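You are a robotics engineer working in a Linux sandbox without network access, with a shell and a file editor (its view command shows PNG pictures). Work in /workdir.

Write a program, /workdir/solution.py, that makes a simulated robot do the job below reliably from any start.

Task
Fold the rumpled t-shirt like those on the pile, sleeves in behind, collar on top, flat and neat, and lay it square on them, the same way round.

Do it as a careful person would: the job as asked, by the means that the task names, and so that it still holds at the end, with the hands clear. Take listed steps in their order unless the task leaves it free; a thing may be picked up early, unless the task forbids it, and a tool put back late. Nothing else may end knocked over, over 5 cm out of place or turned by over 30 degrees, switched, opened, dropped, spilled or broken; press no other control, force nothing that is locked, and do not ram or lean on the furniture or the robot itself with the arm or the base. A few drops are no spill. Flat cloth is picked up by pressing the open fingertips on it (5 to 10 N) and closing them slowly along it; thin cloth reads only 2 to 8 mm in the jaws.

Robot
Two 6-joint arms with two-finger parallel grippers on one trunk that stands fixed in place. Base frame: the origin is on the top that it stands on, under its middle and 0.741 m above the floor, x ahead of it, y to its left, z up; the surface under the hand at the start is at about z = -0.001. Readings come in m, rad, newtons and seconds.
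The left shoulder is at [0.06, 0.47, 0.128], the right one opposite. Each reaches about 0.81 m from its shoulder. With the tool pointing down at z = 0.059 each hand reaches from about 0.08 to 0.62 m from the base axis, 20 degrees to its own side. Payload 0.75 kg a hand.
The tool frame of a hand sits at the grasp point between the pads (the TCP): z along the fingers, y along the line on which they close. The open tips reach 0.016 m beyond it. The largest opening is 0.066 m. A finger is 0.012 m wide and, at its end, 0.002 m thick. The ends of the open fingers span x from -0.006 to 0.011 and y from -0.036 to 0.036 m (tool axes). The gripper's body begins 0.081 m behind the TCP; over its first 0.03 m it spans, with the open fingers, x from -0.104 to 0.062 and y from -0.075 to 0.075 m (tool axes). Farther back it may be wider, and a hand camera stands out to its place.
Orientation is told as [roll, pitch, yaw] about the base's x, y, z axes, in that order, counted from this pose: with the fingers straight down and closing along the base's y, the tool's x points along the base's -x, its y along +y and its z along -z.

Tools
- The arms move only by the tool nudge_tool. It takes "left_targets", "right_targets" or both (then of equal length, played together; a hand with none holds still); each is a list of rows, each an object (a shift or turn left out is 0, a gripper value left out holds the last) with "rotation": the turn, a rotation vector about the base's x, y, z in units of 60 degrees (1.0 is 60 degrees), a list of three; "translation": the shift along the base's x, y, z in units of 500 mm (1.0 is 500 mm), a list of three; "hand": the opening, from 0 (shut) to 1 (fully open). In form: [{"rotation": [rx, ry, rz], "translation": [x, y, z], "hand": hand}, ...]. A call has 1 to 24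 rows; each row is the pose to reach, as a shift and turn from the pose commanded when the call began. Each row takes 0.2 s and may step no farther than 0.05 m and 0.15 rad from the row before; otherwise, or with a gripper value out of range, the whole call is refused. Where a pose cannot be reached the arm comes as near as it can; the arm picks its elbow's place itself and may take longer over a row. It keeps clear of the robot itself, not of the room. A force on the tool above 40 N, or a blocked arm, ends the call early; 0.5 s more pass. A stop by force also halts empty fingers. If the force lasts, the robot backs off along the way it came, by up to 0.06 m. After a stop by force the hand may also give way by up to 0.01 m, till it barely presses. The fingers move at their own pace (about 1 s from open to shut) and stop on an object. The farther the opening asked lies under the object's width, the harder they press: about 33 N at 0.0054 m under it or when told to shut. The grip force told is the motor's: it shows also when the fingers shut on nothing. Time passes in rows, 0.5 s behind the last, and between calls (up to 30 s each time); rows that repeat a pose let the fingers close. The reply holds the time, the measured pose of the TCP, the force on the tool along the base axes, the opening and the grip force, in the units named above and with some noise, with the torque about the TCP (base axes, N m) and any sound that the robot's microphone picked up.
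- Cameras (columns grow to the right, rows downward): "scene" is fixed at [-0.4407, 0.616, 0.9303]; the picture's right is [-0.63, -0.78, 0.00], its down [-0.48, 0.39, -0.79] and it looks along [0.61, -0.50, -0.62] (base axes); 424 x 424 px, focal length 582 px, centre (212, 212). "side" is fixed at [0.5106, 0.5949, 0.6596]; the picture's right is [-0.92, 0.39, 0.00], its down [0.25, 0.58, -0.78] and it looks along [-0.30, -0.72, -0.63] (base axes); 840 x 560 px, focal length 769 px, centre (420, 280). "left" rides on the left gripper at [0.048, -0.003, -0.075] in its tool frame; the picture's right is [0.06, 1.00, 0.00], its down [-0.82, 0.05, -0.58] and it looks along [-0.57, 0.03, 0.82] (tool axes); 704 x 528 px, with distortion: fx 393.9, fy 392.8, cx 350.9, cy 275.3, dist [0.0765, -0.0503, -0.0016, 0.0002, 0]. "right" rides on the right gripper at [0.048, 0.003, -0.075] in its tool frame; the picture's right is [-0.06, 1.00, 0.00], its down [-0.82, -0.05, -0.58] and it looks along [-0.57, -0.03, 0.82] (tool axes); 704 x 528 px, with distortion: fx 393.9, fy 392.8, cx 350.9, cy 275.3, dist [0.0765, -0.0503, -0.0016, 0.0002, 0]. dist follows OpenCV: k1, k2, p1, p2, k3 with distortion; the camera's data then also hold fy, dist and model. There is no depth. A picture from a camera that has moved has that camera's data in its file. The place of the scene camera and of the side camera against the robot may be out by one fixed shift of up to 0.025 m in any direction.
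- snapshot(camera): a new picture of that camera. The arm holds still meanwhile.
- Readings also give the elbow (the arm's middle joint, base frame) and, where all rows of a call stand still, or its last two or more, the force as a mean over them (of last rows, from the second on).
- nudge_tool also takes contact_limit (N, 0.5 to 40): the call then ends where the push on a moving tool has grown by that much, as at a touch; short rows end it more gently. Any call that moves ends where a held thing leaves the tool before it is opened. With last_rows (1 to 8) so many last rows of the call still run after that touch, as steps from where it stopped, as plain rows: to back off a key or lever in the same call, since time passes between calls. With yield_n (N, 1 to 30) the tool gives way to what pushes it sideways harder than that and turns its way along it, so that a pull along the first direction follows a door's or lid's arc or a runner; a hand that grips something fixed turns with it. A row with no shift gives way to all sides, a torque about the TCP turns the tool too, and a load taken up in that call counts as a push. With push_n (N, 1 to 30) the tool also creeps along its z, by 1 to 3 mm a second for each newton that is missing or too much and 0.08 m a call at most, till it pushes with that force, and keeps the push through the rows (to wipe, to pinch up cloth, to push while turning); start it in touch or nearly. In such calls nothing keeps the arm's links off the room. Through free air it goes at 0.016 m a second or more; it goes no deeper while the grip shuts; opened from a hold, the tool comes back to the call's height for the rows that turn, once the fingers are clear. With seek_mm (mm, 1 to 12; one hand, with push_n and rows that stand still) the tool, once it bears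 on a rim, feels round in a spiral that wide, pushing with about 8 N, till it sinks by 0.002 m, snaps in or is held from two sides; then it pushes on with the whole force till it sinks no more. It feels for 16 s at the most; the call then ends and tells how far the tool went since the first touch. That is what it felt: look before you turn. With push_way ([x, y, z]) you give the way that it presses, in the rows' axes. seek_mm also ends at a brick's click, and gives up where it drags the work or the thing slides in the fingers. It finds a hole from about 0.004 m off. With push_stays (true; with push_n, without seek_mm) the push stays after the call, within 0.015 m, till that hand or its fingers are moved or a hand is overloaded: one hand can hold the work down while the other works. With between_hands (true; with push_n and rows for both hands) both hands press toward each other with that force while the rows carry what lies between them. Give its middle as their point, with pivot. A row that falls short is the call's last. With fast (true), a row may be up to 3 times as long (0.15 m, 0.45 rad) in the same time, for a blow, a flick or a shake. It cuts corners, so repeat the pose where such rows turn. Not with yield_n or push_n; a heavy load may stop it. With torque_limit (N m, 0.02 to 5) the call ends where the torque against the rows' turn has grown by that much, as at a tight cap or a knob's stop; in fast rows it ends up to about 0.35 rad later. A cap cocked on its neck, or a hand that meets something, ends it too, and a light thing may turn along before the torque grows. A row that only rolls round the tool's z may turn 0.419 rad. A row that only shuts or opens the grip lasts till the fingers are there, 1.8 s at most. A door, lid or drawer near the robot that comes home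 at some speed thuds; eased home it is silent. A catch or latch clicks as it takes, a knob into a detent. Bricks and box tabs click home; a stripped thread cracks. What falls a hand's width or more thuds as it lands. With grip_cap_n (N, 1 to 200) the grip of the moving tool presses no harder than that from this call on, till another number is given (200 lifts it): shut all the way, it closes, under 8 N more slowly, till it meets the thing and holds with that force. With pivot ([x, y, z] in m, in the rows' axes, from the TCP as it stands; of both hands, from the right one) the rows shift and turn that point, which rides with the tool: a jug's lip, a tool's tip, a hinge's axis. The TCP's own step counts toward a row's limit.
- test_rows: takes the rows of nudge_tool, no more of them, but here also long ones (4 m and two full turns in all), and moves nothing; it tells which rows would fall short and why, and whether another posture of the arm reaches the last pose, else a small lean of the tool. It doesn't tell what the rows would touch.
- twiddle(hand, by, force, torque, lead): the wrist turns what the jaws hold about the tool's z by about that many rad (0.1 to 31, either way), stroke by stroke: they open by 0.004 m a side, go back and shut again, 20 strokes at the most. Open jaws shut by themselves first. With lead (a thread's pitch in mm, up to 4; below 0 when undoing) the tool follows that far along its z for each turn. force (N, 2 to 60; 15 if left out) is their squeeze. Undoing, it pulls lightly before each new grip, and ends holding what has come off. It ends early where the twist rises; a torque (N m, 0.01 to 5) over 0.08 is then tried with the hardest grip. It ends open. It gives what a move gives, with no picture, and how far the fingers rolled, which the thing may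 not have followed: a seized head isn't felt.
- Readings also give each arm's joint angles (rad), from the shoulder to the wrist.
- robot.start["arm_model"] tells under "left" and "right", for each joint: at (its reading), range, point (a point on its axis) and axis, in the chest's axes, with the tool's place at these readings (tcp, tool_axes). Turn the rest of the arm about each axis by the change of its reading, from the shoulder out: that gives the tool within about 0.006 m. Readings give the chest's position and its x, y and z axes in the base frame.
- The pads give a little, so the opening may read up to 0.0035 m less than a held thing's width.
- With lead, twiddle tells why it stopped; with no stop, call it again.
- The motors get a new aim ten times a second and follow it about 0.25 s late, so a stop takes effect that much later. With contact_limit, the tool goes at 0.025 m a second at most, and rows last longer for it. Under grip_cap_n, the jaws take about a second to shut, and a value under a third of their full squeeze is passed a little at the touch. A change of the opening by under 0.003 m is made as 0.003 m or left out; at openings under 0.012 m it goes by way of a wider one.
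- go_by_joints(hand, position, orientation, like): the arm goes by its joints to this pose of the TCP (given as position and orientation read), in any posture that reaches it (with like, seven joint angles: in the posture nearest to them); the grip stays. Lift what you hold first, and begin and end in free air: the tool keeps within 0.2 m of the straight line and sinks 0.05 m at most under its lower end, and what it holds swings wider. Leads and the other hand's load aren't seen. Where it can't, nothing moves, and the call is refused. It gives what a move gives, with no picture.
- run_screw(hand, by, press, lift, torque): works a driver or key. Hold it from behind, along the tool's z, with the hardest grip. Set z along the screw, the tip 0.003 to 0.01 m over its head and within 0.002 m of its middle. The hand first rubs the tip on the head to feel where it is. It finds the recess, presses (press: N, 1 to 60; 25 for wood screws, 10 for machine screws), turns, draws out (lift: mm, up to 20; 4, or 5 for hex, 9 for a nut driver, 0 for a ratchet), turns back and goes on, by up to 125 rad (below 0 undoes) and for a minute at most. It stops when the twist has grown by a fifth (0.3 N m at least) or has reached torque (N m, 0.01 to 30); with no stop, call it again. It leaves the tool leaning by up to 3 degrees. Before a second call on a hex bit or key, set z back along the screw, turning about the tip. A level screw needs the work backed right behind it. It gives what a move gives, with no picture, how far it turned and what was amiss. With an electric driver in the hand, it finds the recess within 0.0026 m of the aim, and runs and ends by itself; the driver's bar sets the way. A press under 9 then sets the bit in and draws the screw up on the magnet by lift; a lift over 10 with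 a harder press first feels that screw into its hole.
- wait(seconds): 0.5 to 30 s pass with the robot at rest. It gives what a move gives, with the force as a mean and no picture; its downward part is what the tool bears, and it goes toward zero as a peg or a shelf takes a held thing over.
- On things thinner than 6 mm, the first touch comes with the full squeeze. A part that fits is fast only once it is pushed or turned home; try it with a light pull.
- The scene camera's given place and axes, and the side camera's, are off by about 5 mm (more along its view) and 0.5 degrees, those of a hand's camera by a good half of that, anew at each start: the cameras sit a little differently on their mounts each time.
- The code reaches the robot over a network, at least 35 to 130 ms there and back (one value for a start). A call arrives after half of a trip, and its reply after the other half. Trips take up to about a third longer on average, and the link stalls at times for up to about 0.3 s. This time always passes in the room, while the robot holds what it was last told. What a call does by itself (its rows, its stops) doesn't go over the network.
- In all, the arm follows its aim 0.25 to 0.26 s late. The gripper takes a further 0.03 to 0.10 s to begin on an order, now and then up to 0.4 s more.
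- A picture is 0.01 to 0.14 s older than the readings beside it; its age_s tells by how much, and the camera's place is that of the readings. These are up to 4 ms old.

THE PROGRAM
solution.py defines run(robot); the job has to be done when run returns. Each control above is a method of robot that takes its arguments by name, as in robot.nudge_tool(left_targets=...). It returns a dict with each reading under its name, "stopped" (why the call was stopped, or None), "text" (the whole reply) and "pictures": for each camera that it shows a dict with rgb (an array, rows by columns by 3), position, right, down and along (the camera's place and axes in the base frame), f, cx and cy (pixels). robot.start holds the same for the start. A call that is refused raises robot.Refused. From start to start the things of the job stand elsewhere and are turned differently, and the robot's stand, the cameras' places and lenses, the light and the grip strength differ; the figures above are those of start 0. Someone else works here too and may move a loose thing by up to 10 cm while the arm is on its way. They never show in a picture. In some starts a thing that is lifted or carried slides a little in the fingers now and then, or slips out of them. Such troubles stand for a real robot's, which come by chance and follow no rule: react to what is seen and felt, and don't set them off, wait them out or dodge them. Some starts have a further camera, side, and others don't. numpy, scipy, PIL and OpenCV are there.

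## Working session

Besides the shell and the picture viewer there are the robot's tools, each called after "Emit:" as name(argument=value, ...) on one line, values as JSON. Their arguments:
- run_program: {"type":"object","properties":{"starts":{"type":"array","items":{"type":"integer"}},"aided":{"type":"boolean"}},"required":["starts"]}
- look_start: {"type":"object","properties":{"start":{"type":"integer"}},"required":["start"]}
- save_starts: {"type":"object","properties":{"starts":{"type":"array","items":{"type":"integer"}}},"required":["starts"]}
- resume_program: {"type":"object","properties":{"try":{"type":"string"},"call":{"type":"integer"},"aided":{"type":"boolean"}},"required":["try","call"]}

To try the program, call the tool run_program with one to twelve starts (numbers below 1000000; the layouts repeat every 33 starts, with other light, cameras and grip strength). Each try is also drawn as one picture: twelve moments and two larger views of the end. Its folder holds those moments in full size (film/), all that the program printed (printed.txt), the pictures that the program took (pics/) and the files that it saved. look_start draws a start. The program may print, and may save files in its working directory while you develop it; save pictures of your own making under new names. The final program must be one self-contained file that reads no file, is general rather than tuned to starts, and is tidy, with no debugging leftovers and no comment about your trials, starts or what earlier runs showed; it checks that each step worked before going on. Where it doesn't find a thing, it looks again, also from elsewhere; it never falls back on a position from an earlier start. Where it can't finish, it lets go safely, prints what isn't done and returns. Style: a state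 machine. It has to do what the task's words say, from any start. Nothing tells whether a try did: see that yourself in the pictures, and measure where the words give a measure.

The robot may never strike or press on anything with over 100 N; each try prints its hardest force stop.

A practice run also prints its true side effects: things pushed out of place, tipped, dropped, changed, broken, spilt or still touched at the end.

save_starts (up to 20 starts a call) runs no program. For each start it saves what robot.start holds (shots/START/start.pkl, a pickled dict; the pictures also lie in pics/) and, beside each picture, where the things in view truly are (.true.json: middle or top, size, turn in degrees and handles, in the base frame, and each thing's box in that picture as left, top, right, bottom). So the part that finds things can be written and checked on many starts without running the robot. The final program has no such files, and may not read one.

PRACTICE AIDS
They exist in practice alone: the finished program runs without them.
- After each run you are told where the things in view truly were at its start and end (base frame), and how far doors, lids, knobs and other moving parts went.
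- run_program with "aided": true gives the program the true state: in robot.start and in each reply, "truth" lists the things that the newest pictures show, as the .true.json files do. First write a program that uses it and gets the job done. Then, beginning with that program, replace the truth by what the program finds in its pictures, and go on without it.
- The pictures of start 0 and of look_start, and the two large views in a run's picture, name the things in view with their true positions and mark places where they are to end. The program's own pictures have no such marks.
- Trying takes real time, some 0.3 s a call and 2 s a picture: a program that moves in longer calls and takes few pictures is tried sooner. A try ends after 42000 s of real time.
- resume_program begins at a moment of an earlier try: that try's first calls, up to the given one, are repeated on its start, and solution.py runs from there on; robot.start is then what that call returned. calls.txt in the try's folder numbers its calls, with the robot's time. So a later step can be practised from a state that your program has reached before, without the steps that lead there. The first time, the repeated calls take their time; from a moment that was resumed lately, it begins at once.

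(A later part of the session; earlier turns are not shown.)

```bash
cd /workdir && cat src/i_job.py
```

```text
# ---------------------------------------------------------------- the job

MAX_MOVES = 75
MAX_TROUBLES_IN_A_ROW = 10
MOVES_FOR_A_NEW_TRY = 35
BOWS = (0.0, 0.07, 0.14)
# A fold comes to lie this much farther in than the line about which the hand swings.
CREASE_SLIP = 0.008
# A sleeve with a rolled cuff stays up to this much short, however it is pulled.
MOST_SLACK = 0.05


class Memory:
    """What is known of the shirt from the last moves."""

    def __init__(self):
        self.ends = None          # two spots about which it lies
        self.held = []            # where its corners were let go, each with the sleeve that it is taken for (1: left)
        self.lowest = None        # where its lowest point came to lie, if it hung by an unknown spot
        self.spreads = 0          # moves with both hands since it was last hung up
        self.flap_on_top = False  # whether the part above the sleeves has fallen on top, where it hides the print
        self.collar_way = None    # the direction of the collar, once it is doubled
        self.site = None          # where it is to be folded
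        self.relays = 0           # how often it was lifted and laid again since it was doubled
        self.tugs = []            # the sleeves that were pulled since it was last laid
        self.folded_sides = []


class Job(Eyes):
    """The state machine. Each state returns the next one, or None at the end."""

    def __init__(self, robot):
        super().__init__(robot)
        self.memory = Memory()
        self.sites = self.sight = self.match = self.fold = None
        self.side = 1
        self.moves = self.hangs = 0
        self.troubles = []
        self.doubted = False
        self.chance = np.random.default_rng(0)

    def work(self):
        state = self.find_things
        state = DEV.first_state(self) or state  #DEV
        while state is not None and self.moves < MAX_MOVES and len(self.troubles) < MAX_TROUBLES_IN_A_ROW:
            DEV.log('STATE', state.__name__)  #DEV
            try:
                state = state()
            except (Trouble, self.robot.Refused) as trouble:
                DEV.log('TROUBLE', trouble)  #DEV
                self.troubles.append(str(trouble))
                self.moves += 1
                state = self.recover
            if DEV.enough(self): break  #DEV
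        if state is not None:
            self.give_up()

    def give_up(self):
        print("Not done: the t-shirt does not lie neatly folded on the pile.", *self.troubles[-1:])
        with suppress(Trouble, self.robot.Refused):
            self.withdraw()

    # -------- states that look

    def find_things(self):
        views = self.survey()
        if self.room.pile is None:
            raise Trouble("the pile is not to be seen")
        self.rate_sites()
        self.memory.ends = Sight(views, self.room).ends()
        return self.inspect

    def rate_sites(self):
        self.sites = Sites(self.arms, self.room)
        # The hands never change sides, so the way that the pile's collar points settles who takes which side.
        self.side = 1 if self.room.pile.up[0] < 0 else -1

    def search(self):
        """Look over the whole table; a shirt that is not there may have fallen on the pile."""
        views = self.overview()
        try:
            self.memory.ends = Sight(views, self.room).ends()
        except Trouble:
            return self.check_pile
        return self.inspect

    def inspect(self):
        memory = self.memory
        ends, memory.ends = memory.ends, None
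        if ends is None:
            return self.search
        self.sight = self.look(ends, 0.005 + 0.004 * len(memory.folded_sides))
        memory.ends = self.sight.ends()
        DEV.mark(self, 'inspect', self.sight.views, job=DEV.job(self))  #DEV
        return self.follow_pile if pile_is_gone(self.sight.views, self.room.pile) else self.judge

    def follow_pile(self):
        if self.measure_pile():
            self.rate_sites()
            self.sight = Sight(self.sight.views, self.room, self.sight.height)
        return self.judge

    def judge(self):
        if self.memory.collar_way is None:
            return self.judge_open
        self.fold = Folded(self.sight, self.memory.collar_way)
        self.memory.collar_way = self.fold.frame.up
        return self.judge_sides if self.memory.folded_sides else self.judge_half

    def judge_open(self):
        memory, match = self.memory, Match(self.sight)
        self.match = match
        DEV.log('match', round(match.score * 1e4), round(match.lead * 1e4), round(match.seam_length, 2), round(match.spill, 3), match.face_up, [s is not None for s in match.sleeves + match.waist])  #DEV
        match.face_up |= memory.flap_on_top and self.sight.print_area < 1e-4
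        laid_by_sleeves = sum(match.frame.local(place)[1] > WAIST for place, _ in memory.held) == 2
        if match.seam_length > 0.08 and match.spill < 0.06 and (match.lead > 0.005 or laid_by_sleeves):
            if not match.face_up:
                return self.turn_over
            if match.spill < 0.03 and all(grip is not None for grip in match.waist):
                return self.halve
            if all(match.sleeves) and memory.spreads < 4:
                return self.straighten
        if memory.lowest is not None:
            return self.hang_by_lowest
        return self.spread if memory.held and memory.spreads < 3 else self.hang

    def judge_half(self):
        fold, memory = self.fold, self.memory
        collar = [fold.length_at(s * 0.045) for s in (1, -1)]
        slack = max(fold.slack(s) for s in (1, -1))
        DEV.log('half', np.array([fold.width, *collar]), *[fold.frame.local(fold.sleeve(s).tip) for s in (1, -1)])  #DEV
        if abs(fold.width - 2 * ARMPIT[0]) > 0.03 or max(collar) > PACKET_LENGTH + 0.022:
            return self.start_over
        if min(collar) < PACKET_LENGTH - 0.017:
            return self.relay
        if slack < (0.012, 0.014, 0.02, 0.03, MOST_SLACK)[len(memory.tugs)]:
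            return self.fold_side
        return self.tug if len(memory.tugs) < 4 else self.relay

    def judge_sides(self):
        fold, sides = self.fold, self.memory.folded_sides
        edges = np.array([[fold.edge_at(s, v) for v in (0.03, 0.07, 0.11, 0.15, 0.18)] for s in (1, -1)])
        DEV.log('sides', np.array([fold.width, fold.length]), *edges)  #DEV
        if len(sides) == 1:
            return self.fold_side if abs(fold.width - ARMPIT[0] - PACKET_WIDTH / 2) < 0.02 else self.start_over
        return self.stack if abs(edges.max(1).sum() - PACKET_WIDTH) < 0.03 else self.start_over

    def check_pile(self):
        self.memory, self.sight = Memory(), None
        views = self.look_at_pile()
        stack = Stack(views, self.room.pile)
        DEV.log('stack', np.round(stack.rise * 1e3), np.round(stack.print_area * 1e4), np.round((stack.print_middle - self.room.pile.print_middle) * 1e3), *np.round(stack.edges * 1e3), np.round(stack.edges.sum(0) * 1e3), stack.fault())  #DEV
        DEV.mark(self, 'end', views, job=DEV.job(self))  #DEV
        if stack.bare:
            raise Trouble("the shirt is not to be seen")
        if stack.fault() and self.moves + MOVES_FOR_A_NEW_TRY < MAX_MOVES:
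            return self.unstack
        print(f"Not done well: the t-shirt lies on the pile, but {stack.fault()}." if stack.fault()
              else "The t-shirt lies folded on the pile.")
        return None

    # -------- states that move the shirt

    def start_over(self):
        self.memory = Memory()
        return self.hang

    def unstack(self):
        """Lift the shirt off the pile by its neck, or, after a miss, by any other spot."""
        pile = self.room.pile
        spot = self.chance.uniform(-0.07, 0.07, 2) if self.misses else (0, 0.08)
        return self.hang_by([Corner(Frame(pile.centre, pile.up)(*spot), -pile.up, 90)], None)

    def hang(self):
        """Lift the shirt by the corner that looks most like a sleeve's tip; a guess that failed once is not trusted."""
        sight, luck = self.sight, 0.004 * min(self.hangs, 3) + 0.02 * (self.misses // 2)
        if not sight.corners:
            return self.check_pile
        return self.hang_by(sorted(sight.corners, key=lambda corner: luck * self.chance.random() + min(
            sight.flap_bend(corner), 0.0003 * (corner.angle - 60))), None if self.hangs else 1)

    def hang_by_lowest(self):
        """Whatever the shirt hung by, its lowest point was a true corner."""
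        return self.hang_by(sorted(self.sight.corners, key=lambda corner: norm(corner.tip - self.memory.lowest)), 1)

    def hang_by(self, corners, sleeve):
        for corner in corners[:4]:
            centre = (self.sight or self.room.pile).centre
            site = self.perform(({arm: hanging(corner, centre, site, bow)}, site, cost + 3 * bow)
                                for bow in BOWS[:2] for arm in self.arms
                                for site, cost in self.sites.for_strip(arm.side, -self.side * (sleeve or 1)))
            if site:
                self.hangs += 1
                self.note_strip(site, sleeve)
                return self.inspect
        raise Trouble("no corner of the shirt is in reach")

    def note_strip(self, site, sleeve):
        self.memory = Memory()
        self.memory.ends = [site(0, 0.12), site(0, 0.37)]
        if sleeve:
            self.memory.held = [(site.origin, sleeve)]
        else:
            self.memory.lowest = site(0, 1.3 * DIAGONAL)

    def spread(self):
        """Stretch the shirt between a corner that was held and a far one."""
        memory, sight = self.memory, self.sight
        leads = [(sight.corner_near(place, 0.06), sleeve) for place, sleeve in memory.held]
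        pairs = [(lead, sleeve, other) for lead, sleeve in leads if lead for other in sight.corners
                 if norm(other.tip - lead.tip) > 0.3 and all(norm(other.tip - place) > 0.05 for place, _ in memory.held)]

        def promise(pair):
            lead, sleeve, other = pair
            line = other.tip - lead.tip
            beside_collar = len(leads) == 1 and sleeve * line @ across(sight.centre - lead.tip) > 0
            return min(norm(line), 0.45) - 0.001 * other.angle + 0.02 * beside_collar

        for lead, sleeve, other in sorted(pairs, key=promise, reverse=True)[:3]:
            distance = norm(lead.grip - other.grip)
            if distance > 0.34 and self.spread_by([lead, other][::sleeve], np.clip(distance + 0.015, 0.4, 0.48)):
                return self.inspect
        return self.hang

    def spread_by(self, sleeves, width):
        """Lay the shirt by the corners taken for its left and its right sleeve, as seen from the front."""
        corners, memory = sleeves[::-self.side], self.memory
        site = self.perform((dict(zip(self.arms, spreading(corners, width, self.sight.centre, site, self.side, bow))),
                             site, cost + 3 * bow) for bow in BOWS for site, cost in self.sites.for_spread(self.side))
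        if site:
            trailing = (self.sight.outline - sleeves[0].grip) @ across(unit(sleeves[0].grip - sleeves[1].grip))
            if trailing.min() < -0.05:
                memory.flap_on_top = 0.06 < trailing.max() < 0.14 and trailing.min() < -0.16
            memory.held = [(site(-s * (width / 2 + 0.01), 0), s) for s in (1, -1)]
            memory.ends = [site(s * 0.12, 0.12) for s in (1, -1)]
            memory.spreads += 1
        return site

    def straighten(self):
        """The shirt lies open but askew: lay it again by its sleeves."""
        return self.inspect if self.spread_by(self.match.sleeves, SPAN) else self.hang

    def turn_over(self):
        """The shirt lies open on its face, or out of reach: hang it by a sleeve."""
        for corner, sleeve in zip(self.match.sleeves[::1 if self.match.face_up else -1], (1, -1)):
            if corner:
                return self.hang_by([corner] + self.sight.corners, sleeve)
        return self.hang

    def halve(self):
        return self.double(np.array(self.match.waist[::-self.side]), 0.0) or self.turn_over

    def relay(self):
        """Let the doubled shirt hang once more, so that its collar and sleeves fall out."""
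        self.memory.relays += 1
        if self.memory.relays > 2:
            return self.start_over
        grips = np.array([self.fold.frame(s * self.side * (self.fold.width / 2 - 0.014), 0.01) for s in (1, -1)])
        return self.double(grips, -0.2) or self.start_over

    def double(self, grips, tilt):
        """Lay the shirt doubled; if it can be done, a little aside from its site, to leave room for the first tug."""
        def options():
            for bow in BOWS:
                for site, cost in self.folding_sites(self.sites):
                    away = -np.sign(site.local(self.room.pile.centre)[0]) * across(site.up)
                    body = site(*spaced([(0.21, 0.11), (0.16, 0), (-0.16, 0), (-0.21, 0.11), (-0.16, 0.2), (0.16, 0.2)]).T)
                    aside = Frame(site.origin + self.sites.leeway(body, away, 0.035) * away, site.up)
                    yield dict(zip(self.arms, halving(grips, tilt, aside, self.side, bow))), site, cost + 3 * bow

        site = self.perform(options())
        if site is None:
            return None
        self.memory.site, self.memory.collar_way, self.memory.tugs = site, site.up, []
        self.memory.ends = [site(s * 0.12, 0.11) for s in (1, -1)]
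        return self.inspect

    @lru_cache(None)
    def folding_sites(self, sites):
        """The sites for folding, rated also by how well the packet can be taken from there to the pile."""
        rated = []
        for site, cost in sites.for_folding(self.side):
            holds = stacking(Frame(site(0, -0.015), site.up), (PACKET_WIDTH, PACKET_LENGTH), self.room.pile, self.side, 0.03)
            rated.append((site, cost + 0.25 * min(effort(self.plan(dict(zip(self.arms, holds)))), 20)))
        return sorted(rated, key=lambda entry: entry[1])

    def tug(self):
        """Pull the sleeves in turn, beginning with the one that shows well and has room."""
        fold, memory = self.fold, self.memory
        shifts = {}
        for side in (1, -1):
            tip = fold.sleeve(side).tip
            u, v = fold.frame.local(tip)
            direction = unit(fold.frame(u, (v + FLAT_SLEEVE[1]) / 2) - fold.frame(0, 0.105))
            to_site = FLAT_SLEEVE[0] - side * memory.site.local(tip)[0]
            wanted = np.clip(fold.slack(side) + 2 * fold.slack(-side) + 0.015, to_site, to_site + 0.04)
            shifts[side] = self.sites.pull(self.sight.outline, tip, direction, np.clip(wanted, 0.02, 0.095))
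        first = -memory.tugs[-1] if memory.tugs else max(shifts, key=lambda s: norm(shifts[s]) - 0.7 * fold.slack(s))
        for side in (first, -first):
            if norm(shifts[side]) > 0.012 and self.perform(
                    ({arm: tugging(fold.sleeve(side), shifts[side])}, True, 0) for arm in self.arms):
                memory.tugs.append(side)
                memory.ends = [end + 0.7 * shifts[side] for end in memory.ends]
                return self.inspect
        return self.fold_side if max(fold.slack(1), fold.slack(-1)) < MOST_SLACK else self.relay

    def fold_side(self):
        fold, done = self.fold, self.memory.folded_sides
        sides, crease = (1, -1), PACKET_WIDTH / 2
        if done:
            sides, crease = [-done[0]], PACKET_WIDTH - np.mean([fold.edge_at(done[0], v) for v in (0.05, 0.1, 0.15)])
        side = self.perform(({arm: side_folding(fold, side, crease + CREASE_SLIP, len(done) + 1)}, side, 0)
                            for side in sides for arm in self.arms)
        if side is None:
            return self.start_over
        done.append(side)
        self.memory.ends = [fold.frame(*spot) for spot in (((side * 0.05, 0.11), (-side * 0.13, 0.11)),
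                                                          ((-side * 0.03, 0.04), (-side * 0.03, 0.18)))[len(done) - 1]]
        return self.inspect

    def stack(self):
        if not self.measure_pile():
            raise Trouble("the pile is not to be seen")
        pile, size = self.room.pile, (self.fold.width, self.fold.length)
        options = ((dict(zip(self.arms, stacking(self.fold.frame, size, pile, self.side, bow))), True, 3 * bow) for bow in BOWS)
        return self.check_pile if self.perform(options, opening=0.03) else self.start_over

    def recover(self):
        """Free the hands and look anew; after several troubles in a row, trust nothing that was known of the shirt."""
        self.withdraw()
        if len(self.troubles) > 3:
            self.memory = Memory()
        return self.inspect if self.sites else self.find_things

    # -------- one move

    def perform(self, options, opening=0.02):
        """Do the easiest of some (holds, result, cost). Returns its result, or None if none is in reach."""
        plan, result, least = None, None, np.inf
        for holds, outcome, cost in options:
            candidate = self.plan(holds) if cost + 0.3 < least else None
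            if cost + effort(candidate) < least:
                plan, result, least = candidate, outcome, cost + effort(candidate)
        DEV.plan(plan, least)  #DEV
        if plan is None:
            return None
        arms = [reach.arm for reach in plan]
        self.hover(plan)
        self.doubted = self.sight and not self.doubted and not all(self.still_lies(self.sight, reach) for reach in plan)
        if self.doubted:
            raise Trouble("the shirt has been moved")
        if not self.pinch(plan):
            raise Trouble("a pinch caught no cloth")
        if not self.carry(plan):
            self.memory = Memory()
            self.set_down(arms)
            raise Trouble("the cloth slipped, or an arm was stopped")
        self.let_go(arms, opening)
        self.rest(self.arms)
        self.moves += 1
        self.troubles = []
        return result

    def set_down(self, arms):
        """Lay the shirt on the table with a hand that still has it."""
        holding = [arm for arm in arms if self.holding([arm]) and arm.pose[0][2] > 0.06]
        if not holding:
            return
        arm = holding[0]
        self.let_go([self.other(arm)])
        self.rest([self.other(arm)])
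        for site, _ in self.sites.for_strip(arm.side, -self.side):
            backwards = spaced([(*site(0, v), z) for v, z, _ in stroke(DIAGONAL - 0.01, 0.04, 0)[:SETTLING_ROWS - 2:-1]])
            plan = self.plan({arm: twisted(heading(site.up), backwards)})
            if plan:
                self.travel({arm: plan[0].joints[-1]}, hand=0.0)
                self.play({arm: [(q, 0.0) for q in plan[0].joints[:0:-1]]})
                self.note_strip(site, None)
                return


@DEV.guard  #DEV
def run(robot):
    Job(robot).work()
```

```bash
cd /workdir && cat src/h_tracks.py src/g_place.py
```

```text
# ---------------------------------------------------------------- the moves

# Laying hanging cloth: the hands' share of their way, and their height as a share of the cloth's length.
LAYING = np.array([(0.0, 1.0), (0.25, 0.87), (0.55, 0.64), (0.8, 0.37), (0.94, 0.14), (1.0, 0.0)])
HEADROOM = 0.06
LOW = 0.022
SETTLING_ROWS = 4
FLARE = 0.17
# The sleeves are laid this much towards the waist, which narrows the shoulders; they widen again in the air.
TAPER = 0.016


def stroke(drop, drag, tilt):
    """Rows of distance from the site, height and tilt that lay cloth down taut."""
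    share, height = LAYING.T
    rows = np.c_[(drop + drag) * (1 - share), LOW + (drop - LOW) * height, tilt * share]
    return np.vstack([[drop + drag + 0.03, drop + HEADROOM, 0]] * SETTLING_ROWS + [rows])


def swing_of(line):
    """The angle of the line from the right hand to the left one, zero when the hands are side by side."""
    return wrap(heading(line) - np.pi / 2)


def both_tracks(states, step=0.04, longest=0.78):
    """The left and the right hand's track for states of their middle's x, y, height, swing, tilt and width.

    Where one hand cannot go so far, it stays nearer to its end, and the other one keeps the width."""
    rows = spaced(states, step)
    middle, (height, swing, tilt, width) = rows[:, :2], rows[:, 2:].T
    spots = {hand: middle + hand * width[:, None] / 2 * across(way(swing)) for hand in (1, -1)}
    for hand in spots:
        spots[hand][1:] = within_reach(spots[hand], height, spots[hand][-1], hand, longest)[1:]
        spots[-hand] = spots[hand] + width[:, None] * unit(spots[-hand] - spots[hand])
    turn = swing - swing[0] + wrap(swing_of(spots[1] - spots[-1]) - swing)
    return [np.c_[spots[hand], height, turn, tilt, 0 * tilt] for hand in spots]


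def clear_of_post(xy, bow):
    """A spot near `xy` from where hanging cloth passes in front of the post."""
    return np.array([max(xy[0], 0.14) + bow, xy[1]])


def hanging(corner, centre, site, bow):
    """Lift the shirt by one corner, and lay it as a strip."""
    turn = wrap(heading(site.up) - heading(corner.inward))
    rows = stroke(DIAGONAL - 0.01, 0.04, 0.5)
    track = [(*corner.grip, 0, 0, 0), (*(0.7 * corner.grip + 0.3 * centre), 0.15, 0, 0),
             (*clear_of_post(centre, bow), rows[0, 1] - 0.01, turn, 0)]
    track += [(*site(0, v), z, turn, tilt) for v, z, tilt in rows]
    return twisted(heading(corner.inward), spaced(track))


def lifting(grips, centre, site, side, width, rows, bow, tilt=0.0):
    """Tracks that lift the shirt by the left and the right hand's grip, and lay it by the rows of a stroke."""
    middle, line = grips.mean(0), grips[0] - grips[1]
    first, last = swing_of(line), swing_of(side * across(site.up))
    above = clear_of_post((middle + centre) / 2, bow)
    states = [(*middle, 0, first, tilt, norm(line)), (*(0.7 * middle + 0.3 * above), 0.13, first, 0, norm(line)),
              (*above, rows[0, 1], 0.7 * first + 0.3 * last, 0, width)]
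    return both_tracks(states + [(*site(0, v), z, last, slant, width) for v, z, slant in rows])


def spreading(corners, width, centre, site, side, bow):
    """Stretch the shirt between two corners, and lay it."""
    grips = np.array([corner.grip for corner in corners])
    rows = stroke(np.interp(width, [0.3, 0.42], [0.43, 0.325]), 0.02, 0.3)
    holds = []
    for corner, track, other in zip(corners, lifting(grips, centre, site, side, width, rows, bow), grips[::-1]):
        risen = np.minimum(np.maximum.accumulate(track[:, 2]) / 0.25, 1)
        track[:, 3] += risen * wrap(heading(other - corner.grip) - heading(corner.inward))
        holds.append(twisted(heading(corner.inward), track))
    return holds


def halving(grips, tilt, site, side, bow):
    """Lift the shirt by both ends of its waist, and lay it doubled, the collar's half below."""
    line = grips[0] - grips[1]
    rows = stroke(PACKET_LENGTH, 0.015, -0.8)
    tracks = lifting(grips, grips.mean(0), site, side, max(norm(line), 0.293), rows, bow, tilt)
    return [twisted(heading(side * across(line)), track, 0.4, opening=0.042, deeper=way(heading(s * line) + track[:, 3]))
            for track, s in zip(tracks, (-1, 1))]


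def tugging(corner, shift):
    """Slide the shirt along the table by one sleeve, which draws both sleeves out straight."""
    turn = wrap(heading(-shift) - heading(corner.inward))
    track = [(*(corner.grip + share * shift), z, part * turn, part * 0.3)
             for share, z, part in ((0, 0, 0), (0.15, 0.013, 0.3), (0.5, 0.013, 1), (1, 0.01, 1))]
    return twisted(heading(corner.inward), spaced(track, 0.015), 0.6)


def side_folding(fold, side, crease, layers):
    """Swing one side over by its sleeve, about the line that is `crease` from the middle."""
    u, v = fold.frame.local(fold.sleeve(side).grip)
    # About half of a sleeve's slack comes out on the way.
    slack = max(FLAT_SLEEVE[0] - ARMPIT[0] - 0.015 - (side * u - fold.width / 2), 0)
    radius, low = side * u - crease + slack / 4, 0.025 + 0.005 * layers
    slant = ((FLAT_SLEEVE[1] - v) / 2 - TAPER) / 2
    track = [(*fold.frame(u, v), 0, 0, 0)] + [
        (*fold.frame(u - side * share * radius, v + share * slant), max(height * radius, low), 0, tilt)
        for share, height, tilt in ((0.28, 0.45, -0.07), (0.7, 0.82, -0.2), (1.2, 0.85, -0.4), (1.7, 0.5, -0.58), (2, 0, -0.65))]
    track, inward = spaced(track, 0.03), -side * across(fold.frame.up)
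    return twisted(heading(inward), track, 0.4, deeper=np.outer(np.linspace(1, -1, len(track)), inward))


def stacking(start, size, pile, side, bow):
    """Lift the packet by the corners of its fold, and lay it on the pile with its other face up."""
    (width, length), inset = size, 0.005
    goal = Frame(pile.centre - (length / 2 - 0.02) * pile.up, pile.up)
    first, last = swing_of(side * across(start.up)), swing_of(-side * across(goal.up))
    apart, taut, top, low = width - 0.029, width - 0.017, length + 0.015, PILE_HEIGHT + 0.02
    lift = ((inset, 0, 0.3), (0.05, 0.09, 0.3), (0.12, 0.16, 0.15), (0.18, 0.2, 0), (0.18, 0.26, 0))
    share, height = LAYING.T
    lay = np.c_[inset + (length + 0.015) * (1 - share), low + (top - low) * height, -0.3 * share]
    lay = np.vstack([[0.16, 0.29, 0]] + [[lay[0, 0], top + 0.025, 0]] * (SETTLING_ROWS + 3) + [lay])
    states = [(*start(0, v), z, first, slant, apart) for v, z, slant in lift]
    states.append((*clear_of_post((start(0, 0.18) + goal(0, 0.16)) / 2, bow), 0.28, (first + last) / 2, 0, taut))
    states += [(*goal(0, v), z, last, slant, taut) for v, z, slant in lay]

    def hold(track, sign, slant, splay):
        # The packet hangs as wide as it lay if the fingers keep nearly their angle to its edges.
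        risen = np.minimum(np.maximum.accumulate(track[:, 2]) / 0.2, 1)
        more = np.c_[np.zeros((len(track), 3)), slant * risen, 0 * risen, splay + (1 - risen) * (FLARE - slant)]
        return Hold(heading(start.up) - sign * slant, track + sign * more, cost=0.5 * abs(slant - 0.8), opening=0.044,
                    deeper=-sign * across(way(heading(start.up) + track[:, 3])), stiffness=(0.3, 0.08))

    return [[hold(track, sign, slant, splay) for slant in (0.4, 0.8, 1.1) for splay in (0.55, 0.9, 1.25)]
            for track, sign in zip(both_tracks(states, 0.035, 0.8), (side, -side))]


# ---------------------------------------------------------------- where to work

MAP_HEIGHTS = (0.01, 0.15, 0.3, 0.45, 0.55)
HOPELESS = 12.0


class ReachMap:
    """How hard it is for an arm to bring its fingertips to each place."""

    def __init__(self, arm, room):
        self.grid = Grid(*WORK_AREA, 0.02)
        tips = np.array([at(self.grid.points(), room.table + z) for z in MAP_HEIGHTS]).reshape(-1, 3)
        facing = rot_z(arm.bearing(tips))
        weight = np.where(tips[:, 2] < 0.1, 1.5, 0.1)
        cost = np.full(len(tips), HOPELESS)
        hopeful = (norm(tips - arm.shoulder) < FULL_REACH + HAND + TIP) & (norm((tips - arm.shoulder)[:, :2]) > 0.15)
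        for lean in 1.3 * LEANS[norm(LEANS) < 1.4]:
            for yaw in (0.0, np.pi / 2, -np.pi / 2):
                k = np.flatnonzero(hopeful & (cost > weight * norm(lean) ** 2 + 0.03))
                attitude = rot(at(lean, 0)) @ tool_axes(yaw)
                k = k[norm(tips[k] - (HAND + TIP) * facing[k] @ attitude[:, 2] - arm.shoulder) < FULL_REACH]
                strain = postures(arm, tips[k], facing[k] @ attitude, room)[2]
                cost[k] = np.minimum(cost[k], strain + weight[k] * norm(lean) ** 2)
        self.cost = cost.reshape((-1,) + self.grid.shape)

    def __call__(self, xy, height=0.0):
        return self.grid.sample(self.cost[abs(np.subtract(MAP_HEIGHTS, height)).argmin()], xy)


def within_reach(spots, height, home, hand, longest=0.78):
    """Draw the spots that are too far for a hand towards `home`."""
    for _ in range(24):
        far = norm(at(spots, height) - LEFT_SHOULDER * (1, hand, 1)) > longest
        spots = spots + 0.007 * far[..., None] * unit(home - spots)
    return spots


def shortfall(gap, wanted, scale):
    return (np.maximum(wanted - gap, 0) / scale) ** 2


class Sites:
    """Rates places to lay the shirt. A site's origin is where the hands let go; the cloth trails along its `up`.

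    `side` is 1 where the left hand works on the left as seen along `up`, else -1."""

    def __init__(self, arms, room):
        self.room = room
        self.maps = {arm.side: ReachMap(arm, room) for arm in arms}
        self.grid = Grid(*WORK_AREA, 0.005)
        xy = self.grid.points()
        edge, plate, pile = room.on_table(xy), room.off_plates(xy), room.pile.outside(xy)
        self.beyond = shortfall(edge, 0.02, 0.035)
        self.uneven = (shortfall(pile, 0.035, 0.025) + 0.15 * (plate < 0) + shortfall(room.off_turrets(xy), 0.025, 0.03)
                       + shortfall(norm(xy) - POST_FOOT, 0.025, 0.014) + shortfall(room.free(xy), 0.1, 0.25) * (edge > 0))
        self.cramped = shortfall(edge, 0.035, 0.025) + shortfall(plate, 0.025, 0.025) + shortfall(pile, 0.05, 0.03)
        spots = Grid((-0.3, -0.6), (0.66, 0.6), 0.015).points().reshape(-1, 2)
        spots = spots[room.free(spots) > 0]
        ups = way(np.radians(np.arange(0, 360, 7.5)))
        frames = Frame(np.repeat(spots, len(ups), 0), np.tile(ups, (len(spots), 1)))
        self.frames = frames[room.free(frames(0, 0.13)) > 0.02]

    def ground(self, outline, frames, overhang=1.0):
        """How badly a shape, given by half its outline, would lie; `overhang` weighs the table's edge."""
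        points = [(s * u, v) for u, v in spaced(outline, 0.05) for s in np.linspace(-1, 1, 3 + int(u / 0.03))]
        layer = self.uneven + overhang * self.beyond
        bumps = np.array([self.grid.sample(layer, frames(u, v)) for u, v in points])
        return 0.5 * bumps.max(0) + 3 * bumps.mean(0)

    def leeway(self, outline, direction, wanted):
        """How far an outline can slide in a direction before it comes too near to anything."""
        steps, room = np.linspace(0, wanted, 18), self.room
        places = outline + steps[:, None, None] * direction
        gaps = np.min([room.on_table(places) + 0.012, room.pile.outside(places) - 0.014,
                       norm(places) - POST_FOOT - 0.01, room.off_turrets(places) - 0.012], 2)
        blocked = (gaps < np.minimum(gaps[:, :1] - 0.003, 0)).any(0)
        return steps[blocked.argmax() - 1]

    def pull(self, outline, grip, direction, wanted):
        """The best shift, about in a direction, for an outline that is pulled at `grip` and is to be pinched there again."""
        turns, shares = np.array(list(product((0, 0.25, -0.25, 0.5, -0.5), (1, 0.75, 0.5)))).T
        lengths = shares * [self.leeway(outline, way(heading(direction) + turn), wanted) for turn in turns]
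        shifts = lengths[:, None] * way(heading(direction) + turns)
        cramped = np.minimum(self.pinch(grip + shifts, 1), self.pinch(grip + shifts, -1))
        return shifts[np.argmax(lengths * (1 - 1.5 * turns ** 2) - 0.02 * cramped)]

    def pinch(self, xy, hand):
        return self.maps[hand](xy) + self.grid.sample(self.cramped, xy)

    def pinch_two(self, left, right):
        return self.pinch(left, 1) + self.pinch(right, -1) + self.crossing(left, right)

    @staticmethod
    def crossing(left, right):
        """Tells against hands that have changed sides, or have the post in front of them."""
        apart = left - right
        passing = right[..., 0] - right[..., 1] * apart[..., 0] / np.maximum(apart[..., 1], 0.01)
        behind = (left[..., 1] > 0) & (right[..., 1] < 0) & (passing < 0)
        return shortfall(apart[..., 1] + 0.6 * abs(apart[..., 0]), 0.14, 0.08) + HOPELESS * behind

    def stroke(self, frames, half_width, drop, side, leniency):
        """How hard it is to lay cloth with both hands; they may start about `leniency` short of where they should."""
        cost = 0
        for v, z in ((drop + 0.04, drop + 0.05), (drop / 2, 0.6 * drop), (0, 0)):
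            cost += self.crossing(frames(side * half_width, v), frames(-side * half_width, v))
            for hand in (1, -1):
                wanted = frames(hand * side * half_width, v)
                spot = within_reach(wanted, z, frames(hand * side * half_width, 0), hand) if v > drop else wanted
                cost += self.maps[hand](spot, z) + (norm(spot - wanted) / leniency) ** 2
        return cost

    def shortlist(self, cost):
        best = np.argsort(cost)[:12000]
        return self.frames[best], cost[best]

    @staticmethod
    def best(frames, cost, count=5):
        """The best sites that differ from each other, with their costs."""
        found = []
        for _ in range(count):
            k = cost.argmin()
            found.append((frames[k], cost[k]))
            alike = norm(frames.origin - frames.origin[k]) + 0.15 * norm(frames.up - frames.up[k]) < 0.04
            cost = np.where(alike, np.inf, cost)
        return found

    @lru_cache(None)
    def for_strip(self, hand, next_hand):
        """Sites for the shirt held by one corner in `hand`, where `next_hand` is to take that corner."""
        frames = self.frames
        cost = sum(self.maps[hand](frames(0, v), z) for v, z in ((0.56, 0.55), (0.3, 0.35), (0, 0)))
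        for u, v in ((0.06, 0.44), (-0.08, 0.46)):
            cost += 0.5 * self.pinch_two(*(frames.origin, frames(u, v))[::next_hand])
        frames, cost = self.shortlist(cost)
        cost += self.ground([(0.02, 0), (0.06, 0.15), (0.1, 0.35), (0.1, 0.48)], frames)
        return self.best(frames, cost + 0.5 * self.ground([(0.06, 0.52), (0.03, 0.56)], frames))

    @lru_cache(None)
    def for_spread(self, side):
        """Sites for the shirt held by two far corners, where its waist is to be pinched next."""
        frames = self.frames
        cost = self.stroke(frames, SPAN / 2, SLEEVE[1], side, 0.09)
        cost += self.pinch_two(*(frames(s * side * HEM[0], SLEEVE[1] - WAIST) for s in (1, -1)))
        frames, cost = self.shortlist(cost)
        cost += self.ground([(0.235, -0.005), (0.19, 0.07), (0.16, 0.07), (0.16, 0.17)], frames)
        return self.best(frames, cost + self.ground([(0.16, 0.2), (0.16, 0.33)], frames, overhang=0.03))

    @lru_cache(None)
    def for_folding(self, side):
        """Sites for the shirt held by its waist, to be folded there."""
        frames = self.frames
        cost = self.stroke(frames, HEM[0], PACKET_LENGTH, side, 0.025)
        for u, v in ((SPAN / 2, SLEEVE[1] - WAIST), (0.07, 0.015)):
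            cost += self.pinch_two(frames(side * u, v), frames(-side * u, v))
        frames, cost = self.shortlist(cost)
        shape = [(0.16, -0.005), (0.16, 0.05), (0.235, 0.115), (0.16, 0.16), (0.16, 0.2), (0.05, 0.225)]
        return self.best(frames, cost + self.ground(shape, frames), 10)
```

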